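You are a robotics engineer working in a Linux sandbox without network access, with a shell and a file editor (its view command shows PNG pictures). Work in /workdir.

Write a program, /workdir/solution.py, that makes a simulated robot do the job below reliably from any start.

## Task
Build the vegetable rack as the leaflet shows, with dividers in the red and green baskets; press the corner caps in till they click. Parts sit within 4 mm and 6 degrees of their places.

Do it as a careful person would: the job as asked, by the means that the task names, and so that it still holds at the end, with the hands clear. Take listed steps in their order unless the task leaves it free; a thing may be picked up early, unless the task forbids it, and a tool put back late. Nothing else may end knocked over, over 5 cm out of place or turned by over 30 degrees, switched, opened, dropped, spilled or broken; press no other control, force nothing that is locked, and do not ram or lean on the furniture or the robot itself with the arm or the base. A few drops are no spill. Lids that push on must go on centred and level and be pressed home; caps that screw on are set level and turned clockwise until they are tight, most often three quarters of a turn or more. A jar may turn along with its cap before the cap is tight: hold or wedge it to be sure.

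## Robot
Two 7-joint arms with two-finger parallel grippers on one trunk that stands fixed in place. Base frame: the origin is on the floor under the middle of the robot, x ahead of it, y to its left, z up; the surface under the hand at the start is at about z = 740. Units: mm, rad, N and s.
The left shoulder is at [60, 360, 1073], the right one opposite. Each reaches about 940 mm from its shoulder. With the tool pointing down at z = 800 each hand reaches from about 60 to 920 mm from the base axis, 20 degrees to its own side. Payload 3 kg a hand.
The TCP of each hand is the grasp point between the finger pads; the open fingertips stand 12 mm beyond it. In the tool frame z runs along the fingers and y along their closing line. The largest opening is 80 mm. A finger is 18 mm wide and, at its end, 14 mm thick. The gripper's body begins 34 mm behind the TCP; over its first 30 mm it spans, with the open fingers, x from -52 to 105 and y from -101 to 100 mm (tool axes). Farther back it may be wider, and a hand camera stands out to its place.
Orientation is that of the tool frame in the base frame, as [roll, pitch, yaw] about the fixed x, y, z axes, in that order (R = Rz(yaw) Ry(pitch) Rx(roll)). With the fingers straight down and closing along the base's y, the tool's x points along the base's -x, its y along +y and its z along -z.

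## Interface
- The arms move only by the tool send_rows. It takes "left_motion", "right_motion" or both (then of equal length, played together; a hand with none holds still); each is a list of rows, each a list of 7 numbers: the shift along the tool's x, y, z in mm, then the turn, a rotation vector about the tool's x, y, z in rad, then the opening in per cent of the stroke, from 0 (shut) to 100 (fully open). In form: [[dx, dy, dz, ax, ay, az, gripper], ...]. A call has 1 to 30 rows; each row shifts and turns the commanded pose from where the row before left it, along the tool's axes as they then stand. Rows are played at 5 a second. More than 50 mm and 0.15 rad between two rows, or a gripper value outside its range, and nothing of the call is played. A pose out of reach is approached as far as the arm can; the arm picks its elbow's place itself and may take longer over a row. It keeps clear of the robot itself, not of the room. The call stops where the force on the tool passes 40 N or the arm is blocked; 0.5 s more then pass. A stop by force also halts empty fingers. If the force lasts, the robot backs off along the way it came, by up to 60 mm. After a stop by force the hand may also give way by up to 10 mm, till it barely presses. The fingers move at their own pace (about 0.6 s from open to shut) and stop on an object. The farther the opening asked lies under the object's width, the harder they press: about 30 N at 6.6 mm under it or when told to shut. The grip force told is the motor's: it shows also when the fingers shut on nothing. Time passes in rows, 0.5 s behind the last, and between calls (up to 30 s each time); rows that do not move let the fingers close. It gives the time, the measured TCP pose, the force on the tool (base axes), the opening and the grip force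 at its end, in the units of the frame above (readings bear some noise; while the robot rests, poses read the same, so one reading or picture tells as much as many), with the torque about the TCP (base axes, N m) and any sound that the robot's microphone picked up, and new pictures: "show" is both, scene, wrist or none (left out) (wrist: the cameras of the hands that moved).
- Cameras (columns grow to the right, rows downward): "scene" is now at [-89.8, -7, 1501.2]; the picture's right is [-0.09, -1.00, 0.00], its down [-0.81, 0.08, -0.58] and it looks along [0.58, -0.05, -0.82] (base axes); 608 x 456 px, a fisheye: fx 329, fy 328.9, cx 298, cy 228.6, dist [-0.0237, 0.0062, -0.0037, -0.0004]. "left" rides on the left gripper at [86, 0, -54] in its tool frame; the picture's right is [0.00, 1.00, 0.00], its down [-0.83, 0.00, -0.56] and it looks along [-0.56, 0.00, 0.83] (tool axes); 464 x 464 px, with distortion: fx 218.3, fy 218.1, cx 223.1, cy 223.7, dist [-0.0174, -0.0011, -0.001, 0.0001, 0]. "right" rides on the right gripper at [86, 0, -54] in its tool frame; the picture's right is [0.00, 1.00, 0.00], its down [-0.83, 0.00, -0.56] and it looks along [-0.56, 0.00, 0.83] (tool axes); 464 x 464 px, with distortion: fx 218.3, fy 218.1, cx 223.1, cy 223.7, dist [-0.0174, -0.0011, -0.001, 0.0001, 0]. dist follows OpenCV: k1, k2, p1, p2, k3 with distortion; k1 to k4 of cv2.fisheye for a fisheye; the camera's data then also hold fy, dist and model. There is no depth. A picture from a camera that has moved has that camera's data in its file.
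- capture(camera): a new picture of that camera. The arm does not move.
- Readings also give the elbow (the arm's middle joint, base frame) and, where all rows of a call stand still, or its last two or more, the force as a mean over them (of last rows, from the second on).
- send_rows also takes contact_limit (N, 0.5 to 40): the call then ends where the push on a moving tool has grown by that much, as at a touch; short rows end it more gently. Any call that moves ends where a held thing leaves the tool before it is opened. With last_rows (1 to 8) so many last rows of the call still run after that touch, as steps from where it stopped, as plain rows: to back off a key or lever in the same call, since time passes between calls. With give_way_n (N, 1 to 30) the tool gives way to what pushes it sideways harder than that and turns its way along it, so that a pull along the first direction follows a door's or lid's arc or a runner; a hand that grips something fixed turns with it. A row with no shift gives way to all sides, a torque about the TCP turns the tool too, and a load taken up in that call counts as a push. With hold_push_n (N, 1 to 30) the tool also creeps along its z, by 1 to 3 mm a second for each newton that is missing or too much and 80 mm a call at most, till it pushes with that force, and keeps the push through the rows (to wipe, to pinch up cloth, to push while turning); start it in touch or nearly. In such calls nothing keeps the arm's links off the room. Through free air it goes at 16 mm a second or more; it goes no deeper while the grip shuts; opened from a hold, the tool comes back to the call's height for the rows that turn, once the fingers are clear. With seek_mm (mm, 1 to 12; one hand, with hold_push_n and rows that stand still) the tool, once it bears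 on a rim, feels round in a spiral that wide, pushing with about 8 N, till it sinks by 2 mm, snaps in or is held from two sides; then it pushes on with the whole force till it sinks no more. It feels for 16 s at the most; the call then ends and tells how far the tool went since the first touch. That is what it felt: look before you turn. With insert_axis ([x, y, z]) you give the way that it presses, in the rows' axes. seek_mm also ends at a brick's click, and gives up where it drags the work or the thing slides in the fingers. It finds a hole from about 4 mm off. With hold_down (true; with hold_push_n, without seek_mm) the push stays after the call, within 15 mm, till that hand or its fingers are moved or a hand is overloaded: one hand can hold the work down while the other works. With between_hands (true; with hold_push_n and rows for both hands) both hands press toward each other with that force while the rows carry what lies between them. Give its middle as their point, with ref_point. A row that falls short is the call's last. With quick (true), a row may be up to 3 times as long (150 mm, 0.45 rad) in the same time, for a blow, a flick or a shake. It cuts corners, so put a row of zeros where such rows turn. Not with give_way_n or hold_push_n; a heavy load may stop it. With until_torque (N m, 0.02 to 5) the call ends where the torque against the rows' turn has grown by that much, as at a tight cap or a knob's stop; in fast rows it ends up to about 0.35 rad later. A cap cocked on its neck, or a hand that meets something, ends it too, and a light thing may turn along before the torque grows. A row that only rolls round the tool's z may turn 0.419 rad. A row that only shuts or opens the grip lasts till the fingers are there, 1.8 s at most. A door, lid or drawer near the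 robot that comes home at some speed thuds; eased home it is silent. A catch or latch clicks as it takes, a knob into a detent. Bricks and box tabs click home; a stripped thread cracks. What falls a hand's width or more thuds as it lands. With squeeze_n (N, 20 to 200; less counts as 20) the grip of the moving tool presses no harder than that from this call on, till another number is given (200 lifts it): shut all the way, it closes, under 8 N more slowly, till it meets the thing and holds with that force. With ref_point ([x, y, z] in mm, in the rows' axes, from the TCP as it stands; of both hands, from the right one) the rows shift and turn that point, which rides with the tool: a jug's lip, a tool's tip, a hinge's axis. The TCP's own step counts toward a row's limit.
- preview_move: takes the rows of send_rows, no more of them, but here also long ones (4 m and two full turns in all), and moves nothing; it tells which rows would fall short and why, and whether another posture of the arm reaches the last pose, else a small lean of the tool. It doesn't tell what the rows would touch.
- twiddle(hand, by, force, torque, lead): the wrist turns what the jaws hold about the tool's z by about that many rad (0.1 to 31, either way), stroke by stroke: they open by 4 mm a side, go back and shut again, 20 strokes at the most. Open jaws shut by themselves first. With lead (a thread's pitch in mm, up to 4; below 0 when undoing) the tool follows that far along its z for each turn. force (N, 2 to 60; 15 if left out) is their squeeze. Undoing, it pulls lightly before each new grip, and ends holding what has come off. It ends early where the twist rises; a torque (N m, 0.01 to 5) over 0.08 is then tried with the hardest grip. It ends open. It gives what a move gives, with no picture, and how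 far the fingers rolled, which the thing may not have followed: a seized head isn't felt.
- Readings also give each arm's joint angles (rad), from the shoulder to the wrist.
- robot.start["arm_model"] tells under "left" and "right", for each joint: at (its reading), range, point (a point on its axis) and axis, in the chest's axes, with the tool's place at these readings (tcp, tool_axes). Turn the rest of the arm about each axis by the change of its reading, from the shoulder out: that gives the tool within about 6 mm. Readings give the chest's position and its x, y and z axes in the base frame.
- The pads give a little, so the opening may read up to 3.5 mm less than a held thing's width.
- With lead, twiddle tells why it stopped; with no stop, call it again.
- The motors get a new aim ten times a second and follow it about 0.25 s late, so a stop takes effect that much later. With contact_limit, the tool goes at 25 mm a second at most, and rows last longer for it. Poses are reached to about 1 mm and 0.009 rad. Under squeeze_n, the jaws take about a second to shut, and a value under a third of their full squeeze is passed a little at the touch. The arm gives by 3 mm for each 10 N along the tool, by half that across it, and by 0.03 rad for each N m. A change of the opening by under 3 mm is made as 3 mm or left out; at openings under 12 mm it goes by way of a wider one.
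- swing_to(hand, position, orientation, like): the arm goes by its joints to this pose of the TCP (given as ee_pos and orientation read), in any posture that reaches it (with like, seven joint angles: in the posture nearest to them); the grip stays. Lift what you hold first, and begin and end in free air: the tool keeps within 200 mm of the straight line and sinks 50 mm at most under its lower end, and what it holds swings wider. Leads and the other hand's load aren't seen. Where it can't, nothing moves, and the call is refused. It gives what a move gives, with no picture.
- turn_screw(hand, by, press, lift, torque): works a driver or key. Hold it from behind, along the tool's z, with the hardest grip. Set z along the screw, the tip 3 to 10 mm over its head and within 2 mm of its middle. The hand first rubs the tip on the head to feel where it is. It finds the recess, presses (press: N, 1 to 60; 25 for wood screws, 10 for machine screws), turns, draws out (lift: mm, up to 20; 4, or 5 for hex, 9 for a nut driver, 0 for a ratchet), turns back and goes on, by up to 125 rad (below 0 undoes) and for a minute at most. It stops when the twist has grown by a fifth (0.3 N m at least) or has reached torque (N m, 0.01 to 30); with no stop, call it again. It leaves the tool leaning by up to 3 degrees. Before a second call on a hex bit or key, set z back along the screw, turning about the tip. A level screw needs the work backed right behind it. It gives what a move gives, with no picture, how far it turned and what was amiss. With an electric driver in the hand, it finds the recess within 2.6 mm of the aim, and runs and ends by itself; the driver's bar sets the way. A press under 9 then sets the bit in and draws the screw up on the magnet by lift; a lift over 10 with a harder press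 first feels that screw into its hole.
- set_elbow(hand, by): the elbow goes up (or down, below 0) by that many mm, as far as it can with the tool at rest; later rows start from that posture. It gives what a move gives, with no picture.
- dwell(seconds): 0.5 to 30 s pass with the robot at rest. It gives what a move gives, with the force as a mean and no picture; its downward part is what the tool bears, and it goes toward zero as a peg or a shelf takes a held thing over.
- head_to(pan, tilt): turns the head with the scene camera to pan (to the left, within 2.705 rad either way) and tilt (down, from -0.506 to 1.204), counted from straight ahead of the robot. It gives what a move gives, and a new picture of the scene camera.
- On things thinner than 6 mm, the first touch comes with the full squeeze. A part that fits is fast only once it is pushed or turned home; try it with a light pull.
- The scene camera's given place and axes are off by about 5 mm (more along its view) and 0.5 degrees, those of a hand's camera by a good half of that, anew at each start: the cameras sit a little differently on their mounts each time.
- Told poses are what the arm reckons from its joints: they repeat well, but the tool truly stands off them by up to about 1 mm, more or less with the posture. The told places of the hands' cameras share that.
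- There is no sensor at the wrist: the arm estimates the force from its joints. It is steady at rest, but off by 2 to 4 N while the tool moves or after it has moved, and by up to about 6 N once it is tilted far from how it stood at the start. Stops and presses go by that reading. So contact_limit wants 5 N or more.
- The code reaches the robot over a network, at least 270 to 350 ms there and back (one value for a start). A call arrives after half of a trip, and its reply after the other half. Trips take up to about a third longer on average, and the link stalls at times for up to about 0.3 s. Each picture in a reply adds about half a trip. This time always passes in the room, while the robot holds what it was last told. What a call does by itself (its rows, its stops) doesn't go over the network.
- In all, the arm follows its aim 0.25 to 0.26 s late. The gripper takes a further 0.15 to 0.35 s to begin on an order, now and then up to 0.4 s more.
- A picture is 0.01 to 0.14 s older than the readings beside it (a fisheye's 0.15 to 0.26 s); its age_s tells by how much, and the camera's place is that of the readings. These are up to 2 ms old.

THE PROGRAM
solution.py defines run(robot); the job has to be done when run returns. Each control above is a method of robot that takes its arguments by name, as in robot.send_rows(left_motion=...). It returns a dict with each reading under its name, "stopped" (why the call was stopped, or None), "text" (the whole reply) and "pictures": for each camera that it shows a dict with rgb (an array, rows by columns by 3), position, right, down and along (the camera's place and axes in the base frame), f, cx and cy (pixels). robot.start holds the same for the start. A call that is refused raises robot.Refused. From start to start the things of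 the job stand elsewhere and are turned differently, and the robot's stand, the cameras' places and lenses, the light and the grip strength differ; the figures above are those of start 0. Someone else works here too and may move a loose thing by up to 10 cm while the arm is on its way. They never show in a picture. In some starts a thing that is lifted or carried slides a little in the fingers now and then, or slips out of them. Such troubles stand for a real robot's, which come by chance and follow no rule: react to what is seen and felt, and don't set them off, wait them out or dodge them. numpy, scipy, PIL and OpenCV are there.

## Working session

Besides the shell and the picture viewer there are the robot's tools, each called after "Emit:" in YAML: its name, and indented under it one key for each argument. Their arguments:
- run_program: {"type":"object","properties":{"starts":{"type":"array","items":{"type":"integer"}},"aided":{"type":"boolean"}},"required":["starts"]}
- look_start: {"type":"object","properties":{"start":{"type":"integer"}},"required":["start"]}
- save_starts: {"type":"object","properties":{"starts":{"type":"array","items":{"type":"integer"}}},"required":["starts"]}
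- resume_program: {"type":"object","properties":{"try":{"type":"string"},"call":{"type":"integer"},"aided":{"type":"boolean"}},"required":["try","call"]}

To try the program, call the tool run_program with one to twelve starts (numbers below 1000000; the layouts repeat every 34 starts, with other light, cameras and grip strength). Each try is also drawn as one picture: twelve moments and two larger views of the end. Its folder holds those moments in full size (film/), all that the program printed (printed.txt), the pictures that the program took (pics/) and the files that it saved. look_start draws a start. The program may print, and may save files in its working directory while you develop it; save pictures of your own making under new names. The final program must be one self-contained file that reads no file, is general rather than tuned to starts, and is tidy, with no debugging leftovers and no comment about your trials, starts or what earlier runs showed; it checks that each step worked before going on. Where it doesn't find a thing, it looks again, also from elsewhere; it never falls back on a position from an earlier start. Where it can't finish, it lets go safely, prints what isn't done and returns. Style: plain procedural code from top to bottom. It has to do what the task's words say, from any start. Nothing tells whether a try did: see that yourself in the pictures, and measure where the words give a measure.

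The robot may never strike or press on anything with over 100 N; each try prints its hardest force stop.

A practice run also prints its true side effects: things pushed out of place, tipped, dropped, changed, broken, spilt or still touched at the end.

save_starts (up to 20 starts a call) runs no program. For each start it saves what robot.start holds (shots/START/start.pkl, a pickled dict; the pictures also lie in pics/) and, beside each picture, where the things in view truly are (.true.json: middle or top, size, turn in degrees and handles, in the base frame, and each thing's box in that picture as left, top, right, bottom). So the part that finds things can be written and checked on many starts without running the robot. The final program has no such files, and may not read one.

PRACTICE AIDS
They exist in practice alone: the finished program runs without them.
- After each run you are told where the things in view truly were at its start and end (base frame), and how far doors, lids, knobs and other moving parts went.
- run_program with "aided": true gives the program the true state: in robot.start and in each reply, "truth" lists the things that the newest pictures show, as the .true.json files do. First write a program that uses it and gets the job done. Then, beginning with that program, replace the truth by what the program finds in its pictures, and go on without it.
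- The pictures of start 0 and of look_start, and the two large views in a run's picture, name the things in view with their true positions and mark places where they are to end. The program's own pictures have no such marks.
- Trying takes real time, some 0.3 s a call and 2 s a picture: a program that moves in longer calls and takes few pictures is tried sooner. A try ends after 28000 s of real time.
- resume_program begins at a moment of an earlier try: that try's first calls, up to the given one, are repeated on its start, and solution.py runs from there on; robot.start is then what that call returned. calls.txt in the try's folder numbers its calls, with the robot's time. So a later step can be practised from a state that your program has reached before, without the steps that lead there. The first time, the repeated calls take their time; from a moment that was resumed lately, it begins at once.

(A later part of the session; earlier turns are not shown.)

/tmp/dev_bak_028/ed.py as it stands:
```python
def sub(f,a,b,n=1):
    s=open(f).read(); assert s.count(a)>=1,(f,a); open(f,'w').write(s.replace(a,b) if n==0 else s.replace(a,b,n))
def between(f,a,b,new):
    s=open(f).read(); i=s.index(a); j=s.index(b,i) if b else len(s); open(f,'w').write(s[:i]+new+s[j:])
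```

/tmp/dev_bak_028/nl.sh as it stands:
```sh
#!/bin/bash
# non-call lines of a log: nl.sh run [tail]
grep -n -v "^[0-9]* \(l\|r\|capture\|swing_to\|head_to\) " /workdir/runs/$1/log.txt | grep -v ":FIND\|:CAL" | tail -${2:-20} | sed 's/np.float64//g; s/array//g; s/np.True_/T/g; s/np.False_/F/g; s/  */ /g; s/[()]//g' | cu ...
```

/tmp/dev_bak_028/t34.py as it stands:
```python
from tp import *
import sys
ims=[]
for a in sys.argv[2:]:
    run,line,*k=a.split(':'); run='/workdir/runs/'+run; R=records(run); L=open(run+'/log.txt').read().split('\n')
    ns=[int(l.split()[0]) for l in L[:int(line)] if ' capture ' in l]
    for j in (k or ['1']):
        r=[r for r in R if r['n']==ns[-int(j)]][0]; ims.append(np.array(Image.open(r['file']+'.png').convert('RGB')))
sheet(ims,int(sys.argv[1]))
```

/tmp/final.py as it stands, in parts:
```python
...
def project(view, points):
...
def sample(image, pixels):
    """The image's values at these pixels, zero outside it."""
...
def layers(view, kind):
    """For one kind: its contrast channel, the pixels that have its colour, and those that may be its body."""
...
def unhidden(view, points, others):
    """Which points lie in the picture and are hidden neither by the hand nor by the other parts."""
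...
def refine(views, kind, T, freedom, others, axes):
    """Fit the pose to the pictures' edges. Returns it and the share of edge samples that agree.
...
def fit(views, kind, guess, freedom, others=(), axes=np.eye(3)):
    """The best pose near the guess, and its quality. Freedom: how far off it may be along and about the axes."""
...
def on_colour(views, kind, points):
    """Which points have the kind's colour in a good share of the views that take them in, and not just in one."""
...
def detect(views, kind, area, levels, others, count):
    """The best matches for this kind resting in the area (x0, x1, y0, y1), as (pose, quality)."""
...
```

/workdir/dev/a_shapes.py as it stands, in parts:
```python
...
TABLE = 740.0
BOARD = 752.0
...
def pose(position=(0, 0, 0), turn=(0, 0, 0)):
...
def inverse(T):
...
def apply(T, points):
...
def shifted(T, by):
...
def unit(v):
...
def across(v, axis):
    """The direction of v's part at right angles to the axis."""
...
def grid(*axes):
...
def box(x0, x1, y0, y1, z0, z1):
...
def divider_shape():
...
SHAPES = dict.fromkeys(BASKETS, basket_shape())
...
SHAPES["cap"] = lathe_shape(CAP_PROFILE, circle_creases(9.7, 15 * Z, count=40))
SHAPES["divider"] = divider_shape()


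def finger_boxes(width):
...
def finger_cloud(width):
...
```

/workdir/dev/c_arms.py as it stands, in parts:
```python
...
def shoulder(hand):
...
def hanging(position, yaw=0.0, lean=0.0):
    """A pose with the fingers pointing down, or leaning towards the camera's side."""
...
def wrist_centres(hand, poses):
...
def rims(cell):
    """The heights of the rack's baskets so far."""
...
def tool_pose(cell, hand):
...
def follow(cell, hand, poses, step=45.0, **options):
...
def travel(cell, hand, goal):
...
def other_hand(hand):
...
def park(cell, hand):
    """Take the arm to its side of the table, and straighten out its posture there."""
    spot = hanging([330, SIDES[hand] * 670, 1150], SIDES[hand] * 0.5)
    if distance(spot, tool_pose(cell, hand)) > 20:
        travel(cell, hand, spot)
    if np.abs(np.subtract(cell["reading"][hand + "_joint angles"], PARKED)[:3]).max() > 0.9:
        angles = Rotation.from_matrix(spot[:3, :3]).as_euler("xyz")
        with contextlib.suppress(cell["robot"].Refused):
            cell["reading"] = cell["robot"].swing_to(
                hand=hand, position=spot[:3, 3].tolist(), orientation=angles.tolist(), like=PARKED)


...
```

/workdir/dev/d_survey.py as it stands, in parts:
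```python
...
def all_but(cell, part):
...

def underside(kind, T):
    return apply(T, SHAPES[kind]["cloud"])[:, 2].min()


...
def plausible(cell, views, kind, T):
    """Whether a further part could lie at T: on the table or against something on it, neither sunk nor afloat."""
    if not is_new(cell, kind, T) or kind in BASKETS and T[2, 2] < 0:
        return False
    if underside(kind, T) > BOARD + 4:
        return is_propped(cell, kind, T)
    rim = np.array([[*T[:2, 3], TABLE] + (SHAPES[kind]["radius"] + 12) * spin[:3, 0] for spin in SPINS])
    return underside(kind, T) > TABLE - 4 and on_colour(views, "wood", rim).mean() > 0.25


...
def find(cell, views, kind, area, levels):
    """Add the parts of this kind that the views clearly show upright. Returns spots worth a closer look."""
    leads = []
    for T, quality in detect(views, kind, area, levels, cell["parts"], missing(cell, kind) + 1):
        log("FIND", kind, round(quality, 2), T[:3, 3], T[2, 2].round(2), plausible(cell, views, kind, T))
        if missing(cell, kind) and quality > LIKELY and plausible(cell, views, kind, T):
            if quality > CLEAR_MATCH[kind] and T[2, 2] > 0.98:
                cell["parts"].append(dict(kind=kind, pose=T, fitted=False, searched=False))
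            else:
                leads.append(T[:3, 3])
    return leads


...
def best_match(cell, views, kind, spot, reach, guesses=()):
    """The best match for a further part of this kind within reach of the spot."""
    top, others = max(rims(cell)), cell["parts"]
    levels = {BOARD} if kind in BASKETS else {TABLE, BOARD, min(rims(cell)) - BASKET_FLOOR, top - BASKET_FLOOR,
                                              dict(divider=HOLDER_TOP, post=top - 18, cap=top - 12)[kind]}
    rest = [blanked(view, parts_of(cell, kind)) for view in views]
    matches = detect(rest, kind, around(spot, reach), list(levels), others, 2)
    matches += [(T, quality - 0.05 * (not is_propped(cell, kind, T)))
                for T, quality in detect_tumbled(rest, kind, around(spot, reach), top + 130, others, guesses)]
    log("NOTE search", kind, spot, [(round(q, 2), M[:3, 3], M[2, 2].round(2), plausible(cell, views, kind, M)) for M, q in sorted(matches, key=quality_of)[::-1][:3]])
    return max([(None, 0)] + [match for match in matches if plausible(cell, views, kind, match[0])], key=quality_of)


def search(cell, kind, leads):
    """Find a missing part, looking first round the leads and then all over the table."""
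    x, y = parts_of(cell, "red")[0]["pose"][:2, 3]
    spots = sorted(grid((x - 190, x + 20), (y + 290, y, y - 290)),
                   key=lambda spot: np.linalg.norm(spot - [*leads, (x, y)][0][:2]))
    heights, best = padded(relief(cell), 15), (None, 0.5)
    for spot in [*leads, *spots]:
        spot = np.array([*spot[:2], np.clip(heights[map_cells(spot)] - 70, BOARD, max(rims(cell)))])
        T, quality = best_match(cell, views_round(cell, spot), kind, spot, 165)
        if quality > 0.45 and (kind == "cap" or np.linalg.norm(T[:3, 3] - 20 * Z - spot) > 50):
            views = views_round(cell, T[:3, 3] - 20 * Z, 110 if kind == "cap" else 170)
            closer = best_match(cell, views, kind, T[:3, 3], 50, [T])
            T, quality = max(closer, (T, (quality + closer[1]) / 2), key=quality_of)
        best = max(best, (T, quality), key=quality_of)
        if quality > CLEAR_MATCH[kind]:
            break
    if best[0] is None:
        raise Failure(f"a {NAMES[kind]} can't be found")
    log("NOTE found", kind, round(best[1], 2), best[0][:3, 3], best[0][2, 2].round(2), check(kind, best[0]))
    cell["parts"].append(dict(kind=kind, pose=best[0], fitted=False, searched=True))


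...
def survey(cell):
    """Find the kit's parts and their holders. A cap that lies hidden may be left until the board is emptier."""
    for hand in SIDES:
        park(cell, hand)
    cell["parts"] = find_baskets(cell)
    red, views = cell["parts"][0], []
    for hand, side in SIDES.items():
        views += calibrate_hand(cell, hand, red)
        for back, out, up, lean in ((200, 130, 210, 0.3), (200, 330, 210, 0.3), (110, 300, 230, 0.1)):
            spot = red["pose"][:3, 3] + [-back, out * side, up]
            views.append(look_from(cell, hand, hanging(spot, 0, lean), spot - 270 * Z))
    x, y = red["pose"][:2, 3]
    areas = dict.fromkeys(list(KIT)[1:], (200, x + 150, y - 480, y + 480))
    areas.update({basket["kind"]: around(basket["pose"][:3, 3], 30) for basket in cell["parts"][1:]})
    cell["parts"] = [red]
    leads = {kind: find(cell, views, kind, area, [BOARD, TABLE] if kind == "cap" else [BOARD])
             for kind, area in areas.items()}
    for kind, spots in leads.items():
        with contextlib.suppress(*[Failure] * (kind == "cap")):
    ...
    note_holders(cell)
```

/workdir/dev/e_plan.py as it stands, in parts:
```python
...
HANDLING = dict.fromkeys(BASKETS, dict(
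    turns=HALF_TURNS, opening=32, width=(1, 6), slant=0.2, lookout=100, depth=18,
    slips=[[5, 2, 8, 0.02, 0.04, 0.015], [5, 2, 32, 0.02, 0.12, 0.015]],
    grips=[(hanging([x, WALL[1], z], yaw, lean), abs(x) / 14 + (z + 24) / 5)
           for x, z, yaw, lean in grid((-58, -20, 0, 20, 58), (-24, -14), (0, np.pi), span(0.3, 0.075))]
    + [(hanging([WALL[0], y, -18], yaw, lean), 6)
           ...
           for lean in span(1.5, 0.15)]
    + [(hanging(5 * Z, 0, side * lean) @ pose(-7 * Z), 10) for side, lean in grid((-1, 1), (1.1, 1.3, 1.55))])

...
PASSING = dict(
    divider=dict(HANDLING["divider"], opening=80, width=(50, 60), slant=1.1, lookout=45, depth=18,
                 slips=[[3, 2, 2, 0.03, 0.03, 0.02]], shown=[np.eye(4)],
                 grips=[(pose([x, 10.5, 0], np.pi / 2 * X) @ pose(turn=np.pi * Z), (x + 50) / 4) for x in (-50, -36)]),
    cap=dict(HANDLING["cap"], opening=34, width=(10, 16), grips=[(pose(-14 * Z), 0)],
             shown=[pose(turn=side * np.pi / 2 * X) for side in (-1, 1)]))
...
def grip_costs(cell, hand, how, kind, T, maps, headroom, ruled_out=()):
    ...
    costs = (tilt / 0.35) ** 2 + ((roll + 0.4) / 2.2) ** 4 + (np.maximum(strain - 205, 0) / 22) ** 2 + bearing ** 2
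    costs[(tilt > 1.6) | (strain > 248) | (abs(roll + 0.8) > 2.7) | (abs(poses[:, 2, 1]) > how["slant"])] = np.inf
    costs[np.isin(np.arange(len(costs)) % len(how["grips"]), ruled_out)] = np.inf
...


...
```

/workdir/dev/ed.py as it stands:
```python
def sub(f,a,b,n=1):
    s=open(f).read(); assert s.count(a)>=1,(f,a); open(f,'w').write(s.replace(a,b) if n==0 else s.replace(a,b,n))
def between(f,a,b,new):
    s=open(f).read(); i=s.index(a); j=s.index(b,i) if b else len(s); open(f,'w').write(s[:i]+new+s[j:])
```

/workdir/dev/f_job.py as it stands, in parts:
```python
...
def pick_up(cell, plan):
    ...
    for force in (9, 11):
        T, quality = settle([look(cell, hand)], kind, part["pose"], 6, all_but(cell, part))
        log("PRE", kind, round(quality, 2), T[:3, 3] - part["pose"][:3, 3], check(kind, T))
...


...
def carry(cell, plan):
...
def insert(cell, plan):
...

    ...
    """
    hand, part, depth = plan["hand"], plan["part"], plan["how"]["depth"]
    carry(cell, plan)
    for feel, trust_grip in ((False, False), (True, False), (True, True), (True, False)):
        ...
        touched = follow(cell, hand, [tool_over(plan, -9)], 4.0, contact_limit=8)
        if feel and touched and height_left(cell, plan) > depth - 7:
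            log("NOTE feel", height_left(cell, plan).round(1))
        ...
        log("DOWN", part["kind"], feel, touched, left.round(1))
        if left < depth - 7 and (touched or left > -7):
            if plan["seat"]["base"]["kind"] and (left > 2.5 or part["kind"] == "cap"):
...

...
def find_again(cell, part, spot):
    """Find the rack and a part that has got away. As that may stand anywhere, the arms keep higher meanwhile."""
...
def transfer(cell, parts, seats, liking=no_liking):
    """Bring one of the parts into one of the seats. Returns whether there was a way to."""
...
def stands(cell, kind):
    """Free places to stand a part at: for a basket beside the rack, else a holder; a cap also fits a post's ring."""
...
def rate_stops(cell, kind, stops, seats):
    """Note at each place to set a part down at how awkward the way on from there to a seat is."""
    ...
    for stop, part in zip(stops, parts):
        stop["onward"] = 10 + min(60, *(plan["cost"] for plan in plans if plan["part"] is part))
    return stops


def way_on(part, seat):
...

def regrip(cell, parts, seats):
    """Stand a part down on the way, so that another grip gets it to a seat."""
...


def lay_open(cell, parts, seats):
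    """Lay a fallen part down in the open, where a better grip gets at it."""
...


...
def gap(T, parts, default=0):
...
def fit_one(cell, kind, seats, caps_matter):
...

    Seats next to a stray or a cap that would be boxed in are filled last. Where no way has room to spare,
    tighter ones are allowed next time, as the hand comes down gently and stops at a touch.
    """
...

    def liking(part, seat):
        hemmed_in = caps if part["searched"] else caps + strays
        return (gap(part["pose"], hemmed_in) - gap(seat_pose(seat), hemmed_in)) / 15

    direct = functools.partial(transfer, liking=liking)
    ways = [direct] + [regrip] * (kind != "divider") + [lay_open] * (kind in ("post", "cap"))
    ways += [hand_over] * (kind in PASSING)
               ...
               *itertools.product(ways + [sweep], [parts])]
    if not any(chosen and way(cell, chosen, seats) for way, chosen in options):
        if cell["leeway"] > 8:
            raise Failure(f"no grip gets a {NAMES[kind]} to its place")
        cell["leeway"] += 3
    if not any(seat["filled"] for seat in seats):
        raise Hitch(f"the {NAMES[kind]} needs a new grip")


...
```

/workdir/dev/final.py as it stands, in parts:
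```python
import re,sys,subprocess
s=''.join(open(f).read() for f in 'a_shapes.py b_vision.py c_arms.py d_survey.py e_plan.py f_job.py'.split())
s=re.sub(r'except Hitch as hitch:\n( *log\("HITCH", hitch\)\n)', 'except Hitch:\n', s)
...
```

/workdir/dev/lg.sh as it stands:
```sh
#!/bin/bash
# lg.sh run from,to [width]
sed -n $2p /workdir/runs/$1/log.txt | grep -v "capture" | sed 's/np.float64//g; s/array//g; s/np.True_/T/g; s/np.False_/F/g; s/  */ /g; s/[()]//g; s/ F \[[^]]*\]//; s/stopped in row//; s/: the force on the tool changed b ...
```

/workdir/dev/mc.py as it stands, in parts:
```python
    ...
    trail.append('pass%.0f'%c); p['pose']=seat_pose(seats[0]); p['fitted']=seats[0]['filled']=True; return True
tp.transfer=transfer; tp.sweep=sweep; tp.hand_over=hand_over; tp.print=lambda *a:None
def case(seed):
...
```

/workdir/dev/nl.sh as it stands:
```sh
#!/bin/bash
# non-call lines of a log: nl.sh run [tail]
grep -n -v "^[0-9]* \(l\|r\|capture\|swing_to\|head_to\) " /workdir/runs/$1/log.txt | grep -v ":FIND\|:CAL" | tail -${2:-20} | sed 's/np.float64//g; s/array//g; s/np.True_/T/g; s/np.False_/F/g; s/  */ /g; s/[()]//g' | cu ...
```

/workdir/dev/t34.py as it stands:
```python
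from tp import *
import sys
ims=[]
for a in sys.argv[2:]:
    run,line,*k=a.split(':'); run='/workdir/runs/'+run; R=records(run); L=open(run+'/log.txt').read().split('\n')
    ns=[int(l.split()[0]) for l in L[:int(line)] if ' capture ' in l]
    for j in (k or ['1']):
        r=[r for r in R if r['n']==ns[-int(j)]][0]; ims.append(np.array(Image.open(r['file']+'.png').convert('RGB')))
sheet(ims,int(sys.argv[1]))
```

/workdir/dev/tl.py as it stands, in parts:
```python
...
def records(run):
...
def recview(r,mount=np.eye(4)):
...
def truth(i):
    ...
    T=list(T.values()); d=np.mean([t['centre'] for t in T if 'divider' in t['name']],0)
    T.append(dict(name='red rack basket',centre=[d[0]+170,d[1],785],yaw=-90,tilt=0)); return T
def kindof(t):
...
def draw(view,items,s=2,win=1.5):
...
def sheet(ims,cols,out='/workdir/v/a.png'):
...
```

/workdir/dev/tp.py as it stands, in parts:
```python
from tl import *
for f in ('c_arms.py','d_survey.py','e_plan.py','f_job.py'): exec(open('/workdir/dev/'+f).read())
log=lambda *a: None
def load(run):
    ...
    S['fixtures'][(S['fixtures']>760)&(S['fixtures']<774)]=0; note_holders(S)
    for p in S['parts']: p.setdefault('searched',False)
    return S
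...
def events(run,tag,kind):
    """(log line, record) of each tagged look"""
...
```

View /workdir/v/a.png

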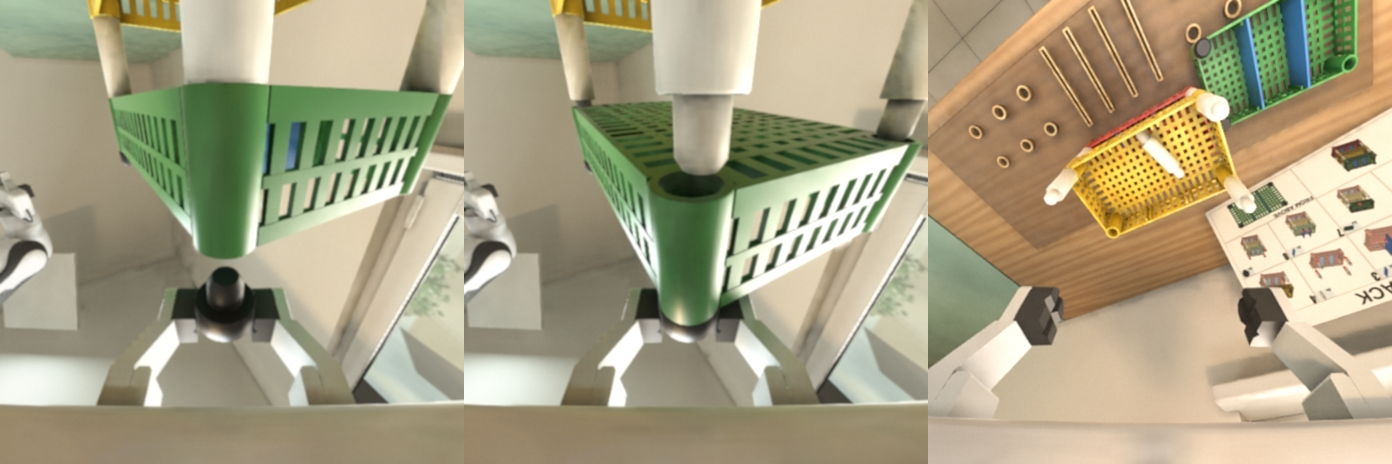

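```bash
cd /workdir/dev; sed -n 1,47p tl.py | grep -n "^def " ; cat t62.py | head -14 | cut -c1-220; r=041_start349; n=$(grep -n "HITCH" ../runs/$r/log.txt | sed -n 4p | cut -d: -f1); echo $n; ./lg.sh $r $((n-7)),$((n+8)) 330; echo; ./nl.sh 041_start355 16 200
```

```text
6:def loadpic(path):
8:def toolpose(r,h):
10:def records(run):
15:def recview(r,mount=np.eye(4)):
18:def truth(i):
24:def kindof(t):
26:def truepose(t):
32:def draw(view,items,s=2,win=1.5):
39:def sheet(ims,cols,out='/workdir/v/a.png'):
43:def alltruth(R,n=11):
from tp import *
import tp,sys
def state(run,n_posts_yellow,keep):
    """red and yellow built, n posts on yellow; the posts nearest to `keep` stay loose"""
    cell=load(run)
    return cell
def replay(run,upto):
    """parts as the log's PLAN/HOME lines leave them, up to a log line"""
    import re
    cell=load(run); L=open(run+'/log.txt').read().split('\n')[:upto]; last=None
    for l in L:
        w=l.split()
        if w[:1]==['PLAN'] and 'inf' not in l:
            v=[float(x) for x in re.findall(r'-?\d+\.?\d*',l[l.index('['):])]; last=(w[1],np.array(v[:3]),np.array(v[3:6]))
488
368 l 30 [649.6, 130.3, 1024.1] [2.917, -0.161, 1.065] w 36.8 q [-0.07 0.22 0.48 2.01 -0.35 0.72 -1.47]
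369 l 26 [331.6, -377.1, 806.1] [3.136, -0.468, -0.738] w 36.8 q [ 0.82 1.06 0.55 1.37 -1.2 0.63 -1.92]
PRE cap 0.83 [-1.89 1.3 0.07] | err [-127.15 -454.72 -267.59] tilt 90/0
371 l 8 9 [327.2, -376.4, 770.1] [-3.14, -0.475, -0.74] w 36.8 q [ 0.86 1.12 0.5 1.33 -1.24 0.59 -1.87]
372 l 1 [328.4, -376.3, 770.1] [-3.14, -0.475, -0.74] w 24.1 q [ 0.86 1.12 0.5 1.33 -1.24 0.59 -1.87]
373 l 28 [328.0, -376.4, 839.8] [-3.14, -0.475, -0.74] w 24.1 q [ 0.81 0.98 0.56 1.42 -1.17 0.65 -1.93] left hand out of reach, approached as far as the arm can: row 3 row 3: the arm would meet the other arm; short by 33.0 mm and 0.0 rad
HITCH the left arm stopped: out of reach
374 l 3 [327.9, -376.7, 839.8] [-3.14, -0.475, -0.74] w 24.1 q [ 0.81 0.98 0.56 1.42 -1.16 0.65 -1.93] left hand out of reach, approached as far as the arm can: row 1 row 1: the arm would meet the other arm; short by 32.0 mm and 0.0 rad
375 l 20 8 [327.6, -375.3, 769.8] [-3.14, -0.475, -0.74] w 24.1 q [ 0.86 1.11 0.49 1.34 -1.23 0.58 -1.87]  16 left hand TOUCH
376 l 1 [327.6, -375.3, 769.7] [-3.14, -0.475, -0.74] w 37.1 q [ 0.86 1.11 0.49 1.34 -1.23 0.58 -1.87]
377 l 2 [327.5, -375.8, 819.4] [3.142, -0.475, -0.74] w 37.1 q [ 0.83 1.01 0.53 1.4 -1.18 0.63 -1.91]
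378 l 30 [327.7, -375.9, 837.8] [-3.14, -0.475, -0.74] w 37.1 q [ 0.82 0.98 0.55 1.42 -1.16 0.64 -1.93] left hand out of reach, approached as far as the arm can: row 1 row 1: the arm would meet the other arm; short by 19.0 mm and 0.0 rad
379 l 30 [327.7, -375.8, 838.4] [-3.14, -0.475, -0.74] w 37.1 q [ 0.82 0.98 0.55 1.42 -1.16 0.64 -1.93] left hand out of reach, approached as far as the arm can: row 1 row 1: the arm would meet the other arm; short by 20.0 mm and 0.0 rad
380 l 30 [327.7, -375.8, 838.4] [-3.14, -0.475, -0.74] w 37.1 q [ 0.82 0.98 0.55 1.42 -1.16 0.64 -1.93] left hand out of reach, approached as far as the arm can: row 1 row 1: the arm would meet the other arm; short by 19.0 mm and 0.0 rad
381 l 30 [327.7, -375.8, 838.4] [-3.14, -0.475, -0.74] w 37.1 q [ 0.82 0.98 0.55 1.42 -1.16 0.64 -1.93] left hand out of reach, approached as far as the arm can: row 1 row 1: the arm would meet the other arm; short by 19.0 mm and 0.0 rad

455:PLAN cap left inf [771.56 117.58 755.63] [ 464.34 -245.03 767.5 ] [-3.4 -0.79 0.57 0.98 1.25 -0.83] [-1.99 0. 11.83]
456:PLAN cap left inf [771.56 117.58 755.63] [ 500.24 -384.73 763. ] [-3.4 -0.79 0.57 1.03 0.36 -0.22] [-1.99 0. 11.83]
457:PLAN cap left inf [771.56 117.58 755.63] [ 420. -29.73 1020. ] [ 1.73 0.85 1.71 -2.69 1.42 0.68] [ 0. 0. -14.]
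458:PLAN cap left inf [771.56 117.58 755.63] [ 728.2 73.29 1030. ] [-3.4 -0.79 0.57 1.98 1.38 0.6 ] [-1.99 0. 11.83]
459:PLAN cap left inf [771.56 117.58 755.63] [ 464.34 -245.03 767.5 ] [-3.4 -0.79 0.57 0.98 1.25 -0.83] [-1.99 0. 11.83]
460:PLAN cap left inf [771.56 117.58 755.63] [ 500.24 -384.73 763. ] [-3.4 -0.79 0.57 1.03 0.36 -0.22] [-1.99 0. 11.83]
461:PLAN cap left inf [771.56 117.58 755.63] [ 420. -29.73 1020. ] [ 1.73 0.85 1.71 -2.69 1.42 0.68] [ 0. 0. -14.]
462:PLAN cap left inf [771.56 117.58 755.63] [ 728.2 73.29 1030. ] [-3.4 -0.79 0.57 1.98 1.38 0.6 ] [-1.99 0. 11.83]
463:PLAN cap left inf [771.56 117.58 755.63] [ 464.34 -245.03 767.5 ] [-3.4 -0.79 0.57 0.98 1.25 -0.83] [-1.99 0. 11.83]
464:PLAN cap left inf [771.56 117.58 755.63] [ 500.24 -384.73 763. ] [-3.4 -0.79 0.57 1.03 0.36 -0.22] [-1.99 0. 11.83]
465:PLAN cap left inf [771.56 117.58 755.63] [ 420. -29.73 1020. ] [ 1.73 0.85 1.71 -2.69 1.42 0.68] [ 0. 0. -14.]
466:PLAN cap left inf [771.56 117.58 755.63] [ 728.2 73.29 1030. ] [-3.4 -0.79 0.57 1.98 1.38 0.6 ] [-1.99 0. 11.83]
467:PLAN cap left inf [771.56 117.58 755.63] [ 464.34 -245.03 767.5 ] [-3.4 -0.79 0.57 0.98 1.25 -0.83] [-1.99 0. 11.83]
468:PLAN cap left inf [771.56 117.58 755.63] [ 500.24 -384.73 763. ] [-3.4 -0.79 0.57 1.03 0.36 -0.22] [-1.99 0. 11.83]
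469:PLAN cap left inf [771.56 117.58 755.63] [ 420. -29.73 1020. ] [ 1.73 0.85 1.71 -2.69 1.42 0.68] [ 0. 0. -14.]
472:cpu 334.056371884 real 1405.5137612819672
```

```bash
cd /workdir/dev; ./nl.sh 041_start349 400 175 | grep -v "inf\|HELD\|RACK\|DOWN\|PUSH\|HOME\|HITCH the left arm stopped: out" | grep -i "cap\|PREV" | tail -22;  echo; ./nl.sh 041_start355 400 175 | grep -v "inf\|HELD\|RACK\|DOWN\|PUSH\|HOME" | grep -i "cap\|PREV\|sweep" | cut -c1-150| tail -24; sed -n 32,39p tl.py | cut -c1-200
```

```text
88:NOTE found cap 0.8 [261.91 152.37 752.69] 1.0 | err [0.91 0.37 1.19] tilt 0/0
399:PLAN cap right 4.4 [261.91 152.37 752.69] [ 460.58 74.5 1030. ] [-0.38 0. -0. -0.23 0. 0. ] [-0. -0. 14.]
402:PRE cap 0.77 [-0.64 -0.62 -0.07] | err [ 0.27 -0.25 1.12] tilt 0/0
418:PLAN cap left 5.4 [ 257.29 -233.97 751.88] [ 462.58 -131.55 1030. ] [ 0.2 0. 0. -0.15 -0. 0. ] [-0. 0. 14.]
423:PRE cap 0.74 [ 1.58 -2.11 0.18] | err [-201.13 -310.07 -278.44] tilt 0/0
439:PLAN cap left 5.2 [ 283.46 -329.8 764.1 ] [ 580.4 -129.13 1030. ] [-1.1 0. -0. -1.32 -0. 0. ] [ 0. 0. 14.]
442:PRE cap 0.06 [-4.72 1.23 0.01] | err [-181.26 -402.57 -266.38] tilt 0/0
443:HITCH the cap wasn't seen where it had been
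461:NOTE search cap [ 283.46 -329.8 752. ] [0.88, [ 335.86, -383.02, 764.34], -0.0, T, 0.8, [ 335.93, -383. , 764.33], -0.02, T, 0.79, [ 335.91, -382.99, 764.35], -0.02, T]
468:NOTE search cap [ 335.86 -383.02 764.34] [0.87, [ 335.98, -382.55, 764.56], -0.0, T, 0.77, [ 336.01, -382.51, 764.66], -0.01, T, 0.77, [ 336.01, -382.51, 764.63], -0.01, T
469:NOTE found cap 0.88 [ 335.86 -383.02 764.34] -0.0 | err [-125.25 -456. -267.66] tilt 90/0
470:PLAN cap left 28.6 [ 335.86 -383.02 764.34] [ 577.09 75.14 1030. ] [ 0.48 0.03 -0.06 1.82 -1.46 -0.36] [-1.99 0. 11.83]
472:PREVIEW 13
473:PREVIEW 13
474:PLAN cap left 28.8 [ 335.86 -383.02 764.34] [ 577.09 75.14 1030. ] [-2.67 0.03 -0.06 -1.06 -1.31 -0.73] [-1.99 0. 11.83]
475:PREVIEW 25
476:PREVIEW 25
477:PLAN cap left 30.9 [ 335.86 -383.02 764.34] [ 577.09 75.14 1030. ] [-2.67 0.03 -0.06 -1.59 -1.5 0.03] [-1.99 0. 11.83]
478:PREVIEW 24
479:PREVIEW 24
480:PLAN cap left 33.2 [ 335.86 -383.02 764.34] [ 577.09 75.14 1030. ] [-2.67 0.22 -0.42 -1.86 -1.06 0.31] [-6.24 0. 8.18]
484:PRE cap 0.83 [-1.89 1.3 0.07] | err [-127.15 -454.72 -267.59] tilt 90/0

63:NOTE search cap [689.4 -29.62 752. ] [0.64, [768.87, 119.53, 761.84], -0.91, F, 0.6, [769.69, 121.47, 751.48], 1.0, F, 0.6, [765.56, 117.66, 759.77
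71:NOTE search cap [773.23 125.58 755.6 ] [0.53, [774.56, 115.74, 750.95], 0.47, T, 0.34, [773.8 , 118.88, 755.08], 0.2, T, 0.32, [773.79, 118.76, 755
79:NOTE search cap [479.4 -29.62 752. ] [0.36, [572.05, -98.12, 772.43], -0.9, T, 0.29, [ 564.91, -101.83, 779.01], -1.0, T, 0.1, [ 609.65, -133.3 , 7
88:NOTE search cap [689.4 260.38 752. ] [0.74, [771.56, 117.58, 755.63], 0.33, T, 0.7, [771.23, 119.12, 757.43], 0.16, T, 0.7, [771.42, 117.73, 755.8 
95:NOTE search cap [771.56 117.58 755.63] [0.7, [770.29, 121.55, 759.39], -0.98, T, 0.7, [769.58, 121.35, 760.27], -0.98, T, 0.7, [770.23, 121.58, 759
96:NOTE found cap 0.72 [771.56 117.58 755.63] 0.33 | err [ 0.57 -2.41 3.13] tilt 71/0
345:PLAN cap right 0.6 [421.99 155.51 763.91] [ 611.77 -133.23 1030. ] [-0.61 0. -0. -1.7 0. -0. ] [-0. -0. 14.]
348:PRE cap 0.86 [-0.96 -0.54 -0.1 ] | err [-0.97 -0.03 0.3 ] tilt 0/0
368:PLAN cap right 12.9 [ 456.39 -298.66 764.05] [ 727.35 -132.92 1030. ] [-1.68 -0. 0. -0.46 0. -0. ] [ 0. -0. 14.]
371:PRE cap 0.09 [ 4.74 1.15 -0.01] | err [-42.86 -18.52 0.54] tilt 0/0
372:HITCH the cap wasn't seen where it had been
387:NOTE search cap [ 456.39 -298.66 752. ] [0.84, [ 502.25, -279.76, 763.94], 1.0, T, 0.76, [ 503.11, -279.35, 762.84], 1.0, T, 0.76, [ 503.02, -279.
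394:NOTE search cap [ 502.25 -279.76 763.94] [0.82, [ 503.26, -279.51, 763.65], 1.0, T, 0.72, [ 503.27, -279.41, 763.29], 1.0, T, 0.72, [ 503.28, -279
395:NOTE found cap 0.83 [ 502.25 -279.76 763.94] 1.0 | err [-1.75 -0.76 0.44] tilt 0/0
396:PLAN cap right 2.7 [ 502.25 -279.76 763.94] [ 727.87 -132.4 1030. ] [ 0.18 -0. 0. -0.46 0. -0. ] [-0. 0. 14.]
399:PRE cap 0.81 [ 0.84 0.37 -0.08] | err [-0.91 -0.39 0.36] tilt 0/0
419:PLAN cap right 22.1 [ 461.21 -384.93 764.02] [ 611.77 73.55 1030. ] [-0.32 0. 0. -0.38 0. -0. ] [-0. -0. 14.]
422:PRE cap 0.81 [-0.5 -1.39 -0.06] | err [-152.3 -253.32 -266.55] tilt 0/0
def draw(view,items,s=2,win=1.5):
    im=cv2.resize((view['rgb'].clip(0,255)*(0.6+0.4*view['clear'][...,None])).astype(np.uint8),None,fx=s,fy=s,interpolation=cv2.INTER_CUBIC)
    for kind,T in items:
        P,n,_,o,c=edge_offsets(view,kind,T,win,())
        for uv,oo,cc in zip(project(view,P),o,c):
            cv2.circle(im,tuple(np.round((uv+.5)*s-.5).astype(int)),1,(0,255,255) if abs(oo)<.9 and cc>.5 else (255,0,255),-1)
    return im
def sheet(ims,cols,out='/workdir/v/a.png'):
```

```bash
cd /workdir/dev; python3 t34.py 4 041_start355:95:1:2:3 041_start355:63:2; ./lg.sh 041_start355 54,58 120
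```

```text
FIND cap 0.77 [ 456.39 -298.66 764.05] 1.0 True
FIND cap 0.75 [421.99 155.51 763.91] 1.0 True
FIND cap 0.48 [769.78 120.05 763. ] 0.47 False
29 r 13 [651.4, -6.4, 923.6] [3.134, 0.003, 2.623] w 80.0 q [ 0.29 0.6 0.29 1.63 -0.2 0.94 1.18]
```

View /workdir/v/a.png

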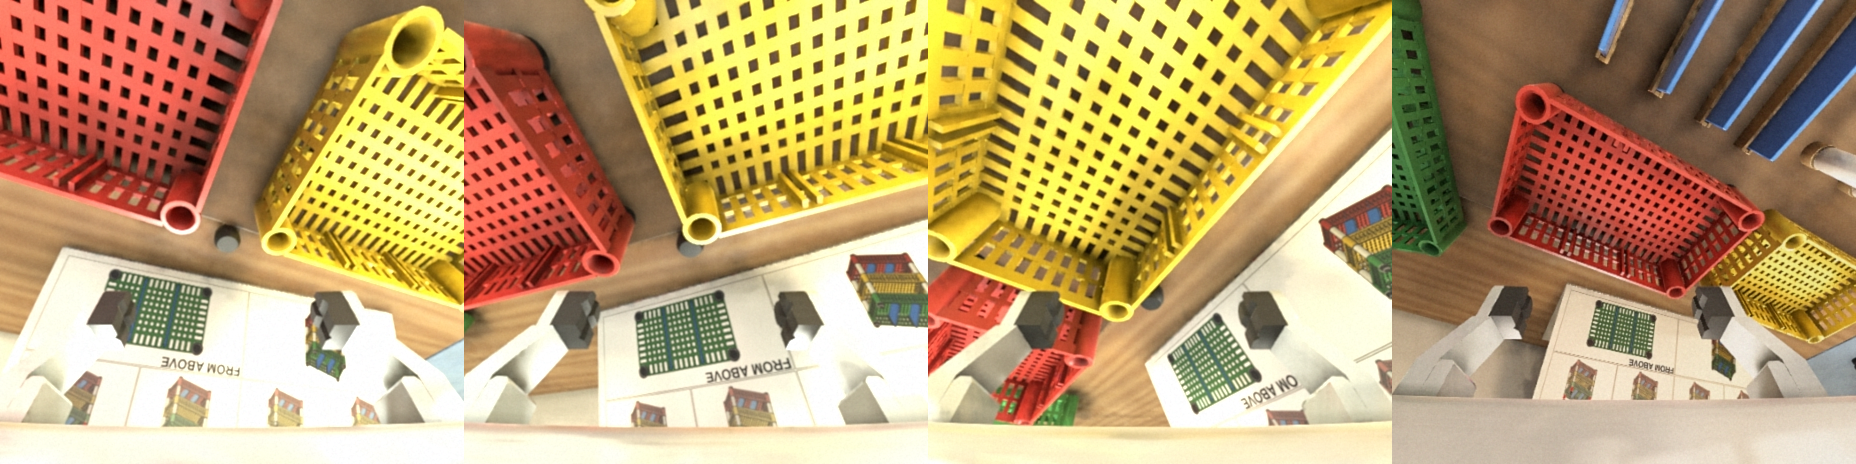

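```bash
cd /workdir/dev; cat > t68.py <<'P'
from tp import *
import glob,collections
C=collections.Counter()
for run in sorted(glob.glob('../runs/0[234]*')):
    try: R=records(run)
    except Exception: continue
    red=board=None
    for r in R[:13]:
        for t in r['truth'] or []:
            if 'work board' in t['name']: board=t
            if 'red rack' in t['name'] and not red: red=t
    if red and board: C[(tuple(np.round(np.subtract(board['centre'],red['centre']))),tuple(board['size']))]+=1
print(C)
def P(p,o):
    T=pose(p); T[:3,:3]=Rotation.from_euler('xyz',o).as_matrix(); return T[None]
for T in P([328,-376,839.8],[-3.14,-.475,-.74]),P([367.4,-136.9,953],[2.365,-.466,2.237]),hanging([315,-80,920])[None],hanging([250,-170,920])[None],hanging([460,-183,1100])[None]:
    for back in(0,100,207): print(round(np.linalg.norm(T[0,:3,3]-back*T[0,:3,2]-shoulder('right'))),end=' ')
    print(np.linalg.norm(wrist_centres('left',T)-shoulder('right')).round())
P
python3 t68.py | sed 's/np.float64//g'; grep -h "meet the other" ../runs/0[234]*/log.txt | awk '{print $2,$6,$7,$8,$9,$10,$11}' | cut -c1-70 | sort | uniq -c | sort -rn | head
```

```text
Counter()
356 275 209 240.0
398 318 248 232.0
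408 382 383 417.0
309 274 274 321.0
438 455 496 487.0
     14 l [327.7, -375.8, 838.4] [-3.14, -0.475, -0.74]
      4 22 fall short: row 12 (row 12:
      4 20 fall short: row 12 (row 12:
      2 23 fall short: row 12 (row 12:
      1 r [257.2, 320.9, 873.1] [-3.14, -0.005, -0.265]
      1 l [367.4, -136.9, 953.0] [2.365, -0.466, 2.237]
      1 l [328.0, -376.4, 839.8] [-3.14, -0.475, -0.74]
      1 l [327.9, -376.7, 839.8] [-3.14, -0.475, -0.74]
      1 l [327.7, -375.9, 837.8] [-3.14, -0.475, -0.74]
      1 8 fall short: row 5, 6, 7,
```

```bash
cd /workdir/dev; python3 - <<'P'
import glob,json,collections,numpy as np
C=collections.Counter()
for f in sorted(glob.glob('/workdir/shots/*/pics/*scene*.true.json')+glob.glob('/workdir/shots/*/*scene*.true.json')):
    d=json.load(open(f)); d=d if isinstance(d,list) else d.get('things') or list(d.values())[0]
    b=[t for t in d if 'work board' in t['name']]; r=[t for t in d if 'red rack' in t['name']]
    if b and r: C[(str(np.subtract(b[0]['centre'],r[0]['centre'])),str(b[0]['size']))]+=1
print(C)
import pickle
for run in sorted(glob.glob('../runs/0[234]*/rec.pkl')):
    S=None
    for r in pickle.load(open(run,'rb')):
        for t in r['truth'] or []:
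            if 'work board' in t['name']: S=t
    if S:
        try: red=pickle.load(open(run.replace('rec','survey'),'rb'))['parts'][0]['pose'][:2,3]
        except Exception: continue
        C[(str((np.array(S['centre'][:2])-red).round(-1)),str(S['size']))]+=1
print(C)
P
```

```text
Counter()
Counter({('[-80.   0.]', '[840.0, 340.0, 32.0]'): 2})
```

```bash
cd /workdir/dev; cp [a-f]_*.py old/; python3 - <<'P'
from ed import *
sub('a_shapes.py','''SHAPES["divider"] = divider_shape()
''','''SHAPES["divider"] = divider_shape()
SHAPES["board"] = dict(boxes=np.array([box(-247, 87, -417, 417, -20, -4)]), radius=500)
''')
sub('d_survey.py','''def underside(''','''def screens(cell, part=None):
    """What may hide a part from view: the other parts and the board's edge."""
    return all_but(cell, part) + [cell["board"]]


def underside(''')
sub('d_survey.py','''    return underside(kind, T) > TABLE - 4 and on_colour(views, "wood", rim).mean() > 0.25
''','''    wood = np.concatenate([sample(layers(view, "wood")[1], project(view, rim))[unhidden(view, rim, cell["parts"])]
                           for view in views])
    return underside(kind, T) > TABLE - 4 and wood.sum() > 0.3 * len(wood) + 2
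''')
sub('d_survey.py','detect(views, kind, area, levels, cell["parts"],','detect(views, kind, area, levels, screens(cell),')
sub('d_survey.py','top, others = max(rims(cell)), cell["parts"]','top, others = max(rims(cell)), screens(cell)')
sub('d_survey.py','''    cell["parts"] = [red]
''','''    cell["parts"], cell["board"] = [red], dict(kind="board", pose=pose([x, y, BOARD]))
''')
sub('f_job.py','part["pose"], 6, all_but(cell, part))','part["pose"], 6, screens(cell, part))')
sub('tp.py','''    for p in S['parts']: p.set''','''    S['board']=dict(kind='board',pose=pose([*S['parts'][0]['pose'][:2,3],BOARD]))
    for p in S['parts']: p.set''')
# a click means that the cap is in
sub('f_job.py','''    hand, part, depth = plan["hand"], plan["part"], plan["how"]["depth"]
    carry(cell, plan)''','''    hand, part, depth, clicks = plan["hand"], plan["part"], plan["how"]["depth"], cell["clicks"]
    carry(cell, plan)''')
sub('f_job.py','''if feel and touched and height_left''','''if feel and touched and cell["clicks"] == clicks and height_left''')
sub('f_job.py','''        if left < depth - 7 and (touched or left > -7):''','''        if cell["clicks"] > clicks or left < depth - 7 and (touched or left > -7):''')
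# keep off the other shoulder
sub('e_plan.py','''    costs[(tilt > 1.6)''','''    elbow_room = np.linalg.norm(wrist_centres(hand, poses) - shoulder(other_hand(hand)), axis=1)
    costs += np.where(elbow_room < 290, np.inf, (np.maximum(380 - elbow_room, 0) / 30) ** 2)
    costs[(tilt > 1.6)''')
sub('e_plan.py','''    + [(hanging(5 * Z, 0, side * lean)''','''    + [(hanging([-side * 3.3, 0, 2 + 10 * np.cos(lean) + 9 * np.sin(lean)], 0, -side * lean) @ pose(-2 * Z), 2)
       for side, lean in grid((-1, 1), (0.45, 0.6, 0.75, 0.9, 1.05, 1.2))]
    + [(hanging(5 * Z, 0, side * lean)''')
sub('c_arms.py','''        travel(cell, hand, spot)
    if np.abs''','''        try:
            travel(cell, hand, spot)
        except Hitch:
            here = tool_pose(cell, hand)
            follow(cell, hand, [shifted(here, 50 * across((spot - here)[:3, 3], Z))], 5.0, contact_limit=8)
            raise
    if np.abs''')
between('f_job.py','def regrip(','def lay_open','''def regrip(cell, parts, seats, liking=way_on):
    """Bring a part to a seat or, where that is awkward, stand it down on the way to take a better grip."""
    kind = parts[0]["kind"]
    return transfer(cell, parts, seats + rate_stops(cell, kind, stands(cell, kind), seats), liking)


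''')
sub('f_job.py','10 + min(60,','10 + min(200,')
sub('f_job.py','''        return (gap(part["pose"], hemmed_in) - gap''','''        return way_on(part, seat) or (gap(part["pose"], hemmed_in) - gap''')
between('f_job.py','    ways = [direct] + [regrip]','    if not any(chosen','''    ways = [direct if kind == "divider" else functools.partial(regrip, liking=liking)]
    ways += [lay_open] * (kind in ("post", "cap")) + [hand_over] * (kind in PASSING)
    options = [*itertools.product(ways, [strays]), (direct, beside), (clear_round, strays), (sweep, strays),
               *itertools.product([direct, *ways, sweep], [parts])]
''')
sub('f_job.py','''        cell["leeway"] += 3
''','''        find_again(cell, parts[0], parts[0]["pose"][:3, 3])
        cell["leeway"] += 3
''')
sub('f_job.py','''Where no way has room to spare,
    tighter ones are allowed next time, as the hand comes down gently and stops at a touch.''','''Where there is no way, the part is looked
    at anew, and tighter ways are allowed next time, as the hand comes down gently and stops at a touch.''')
P
sed -i 's/^tp.transfer=transfer; tp.sweep/tp.find_again=lambda *a:None; tp.transfer=transfer; tp.sweep/' mc.py
cat > t69.py <<'P'
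from tp import *
import tp
g=HANDLING['cap']['grips']
for n in (5,15,21,23,27,29):
    G=g[n][0]; f=apply(G,finger_cloud(37)); tip=apply(G,[0,0,12]); print(n,G[:3,2],tip,'zmin',f[:,2].min().round(1),'x',f[:,0].min().round(1),f[:,0].max().round(1))
run='../runs/041_start355'; cell=load(run); R={r['n']:r for r in records(run)}; L=open(run+'/log.txt').read().split('\n')
cell['parts']=[p for p in cell['parts'] if not(p['kind']=='cap' and p['pose'][0,3]>700)]
tp.log=lambda *a: print(re.sub(r'np\.\w+|array|[()]| +',' ',' '.join(map(str,a)))[:260]); tp.check=lambda *a:''
for line,spot in((63,[689.4,-29.6,752]),(71,[773,125,755]),(88,[689.4,260.4,752]),(95,[771.5,117.6,755.6])):
    ns=[int(l.split()[0]) for l in L[:line] if ' capture ' in l][-3:]
    views=[recview(R[n],cell['mounts'][R[n]['cam']]) for n in ns]
    best_match(cell,views,'cap',np.array(spot),165 if line!=95 else 50)
P
python3 t69.py | tr -s ' '
```

```text
5 [ 0.68 0. -0.73] [6.82 0. 8.13] zmin 2.0 x -32.6 13.4
15 [-0.68 0. -0.73] [-6.82 0. 8.13] zmin 2.0 x -13.4 32.6
21 [-0.43 0. -0.9 ] [-1.05 0. 5.91] zmin 2.0 x -9.2 28.9
23 [-0.68 0. -0.73] [-3.52 0. 8.13] zmin 2.0 x -10.1 35.9
27 [ 0.43 0. -0.9 ] [1.05 0. 5.91] zmin 2.0 x -28.9 9.2
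29 [ 0.68 0. -0.73] [3.52 0. 8.13] zmin 2.0 x -35.9 10.1
NOTE search cap [689.4 -29.6 752. ] [ 0.68 , [768.98, 120.86, 752.14] , 1.0 , , 0.63 , [769.55, 121.43, 751.53] , 1.0 , , 0.61 , [766.09, 117.53, 760.3 ] , -0.42 , ]
NOTE search cap [773 125 755] [ 0.5 , [776.08, 113.87, 750.97] , 0.47 , , 0.36 , [773.9 , 118.8 , 754.92] , 0.2 , , 0.34 , [773.77, 118.75, 755.02] , 0.2 , ]
NOTE search cap [689.4 260.4 752. ] [ 0.72 , [771.53, 118.1 , 756.63] , 0.23 , , 0.7 , [771.37, 118.9 , 757.37] , 0.16 , , 0.7 , [771.34, 117.76, 755.88] , 0.33 , ]
NOTE search cap [771.5 117.6 755.6] [ 0.72 , [770.59, 120.29, 750.13] , 0.99 , , 0.7 , [769.63, 122.09, 760.22] , -0.96 , , 0.7 , [769.99, 121.52, 759.72] , -0.98 , ]
```

```bash
cd /workdir/dev; python3 - <<'P'
from ed import *
sub('d_survey.py','(T, (quality + closer[1]) / 2)','(T, (quality + closer[1]) / 2 - 0.03)')
sub('d_survey.py','quality - 0.05 * (not is_propped','quality - 0.1 * (not is_propped')
P
(timeout 570 python3 mc.py cap $(seq 1 2 39) > /tmp/m1.txt & timeout 570 python3 mc.py cap $(seq 2 2 40) > /tmp/m2.txt; wait); cat /tmp/m1.txt /tmp/m2.txt | sort -n | sed 's/step 6//; s/  */ /g' | cut -c1-130
```

```text
1 ok L16 2 [-165. 266.] 112 cseat27 6s
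2 ok L28 1 [-225. -200.] 180 cseat28 8s
3 ok L27 0 [-243. 153.] -135 cseat8 12s
4 ok L24 3 [-151. 255.] 180 cseat10 11s
5 ok L22 3 [-185. -268.] 22 cseat23 8s
6 ok L15 2 [ -81. -203.] -90 cseat8 9s
7 ok L32 2 [-120. -253.] -23 cseat13 8s
8 ok L24 1 [-171. -191.] -68 sweep80 cseat19 31s
9 ok L14 3 [-241. 226.] -90 sweep50 cseat8 31s
10 ok L26 3 [-162. -336.] 90 cseat12 9s
11 ok L4 0 [ -86. -215.] 45 cseat5 cseat17 21s
12 ok L20 1 [-109. 138.] -23 cseat29 sweep80 cseat32 38s
13 ok L30 3 [-48. 236.] 180 cseat9 9s
14 ok L5 3 [ -63. -155.] 112 sweep80 cseat29 31s
15 ok L31 2 [-207. -124.] 0 sweep40 clay18 cseat8 45s
16 ok L18 2 [-92. 158.] -113 sweep80 cseat27 31s
17 ok L25 3 [-23. 180.] 180 sweep80 cseat9 36s
18 ok L30 1 [-89. 164.] -45 cseat29 8s
19 ok L20 1 [-91. 131.] -68 cseat29 sweep80 clay18 cseat8 56s
20 ok L30 1 [-121. -357.] -68 cseat9 11s
21 ok L10 3 [-239. 360.] 180 sweep80 clay17 cseat9 35s
22 ok L26 1 [-164. -183.] -135 cseat4 cseat7 sweep20 cseat23 47s
23 ok L1 2 [-66. 202.] 158 cseat20 8s
24 FAIL L13 1 [ -9. 141.] 68 ocseat6 ocseat5 206s
25 ok L17 0 [ 29. -186.] 112 clay22 cseat9 23s
26 ok L29 1 [ 10. 218.] 22 cseat17 8s
27 FAIL L0 2 [-85. -26.] -68 ocseat8 133s
28 ok L22 3 [-152. -348.] -68 cseat18 7s
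30 ok L3 0 [-182. -244.] 0 cseat4 cseat8 15s
```

```bash
cd /workdir/dev; cat > t70.py <<'P'
from tp import *
run='../runs/041_start347'; cell=load(run); ev=events(run,'HELD','cap'); l,r=[e for e in ev if '-4.37' in e[0]][0]
v=recview(r,cell['mounts'][r['cam']]); G=hanging((2+10*np.cos(1.5)+9*np.sin(1.5))*Z,0,1.5)@pose(-2*Z)
E=max([v['tool']@inverse(hanging((2+10*np.cos(s)+9*abs(np.sin(s)))*Z,0,s)@pose(-2*Z)) for s in(1.5,-1.5)],key=lambda T:T[2,2])
closing=v['tool'][:3,1]; level=unit(np.cross(Z,closing)); axes=np.column_stack([level,closing,np.cross(level,closing)])
T,q=fit([v],'cap',E,[5,3,10,.02,.25,1e-4],(),axes); T2,q2=refine([v],'cap',E,np.array([5,3,10,.02,.25,1e-4])/4,(),axes)
print(q,(inverse(v['tool'])@(T-E))[:3,3],q2,(inverse(v['tool'])@(T2-E))[:3,3])
c=project(v,E[:3,3]).astype(int); print(c)
crop=lambda im:im[(c[1]-45)*5:(c[1]+45)*5,(c[0]-45)*5:(c[0]+45)*5]
v2=dict(v,rgb=v['rgb'])
sheet([crop(draw(v,[],5)),crop(draw(v,[('cap',T)],5)),crop(draw(v,[('cap',T2)],5))],3)
P
python3 t70.py
```

```text
0.7966668038911104 [-4.37  2.32  3.88] 0.6600524683946685 [-0.95  0.36 -0.43]
[220 295]
```

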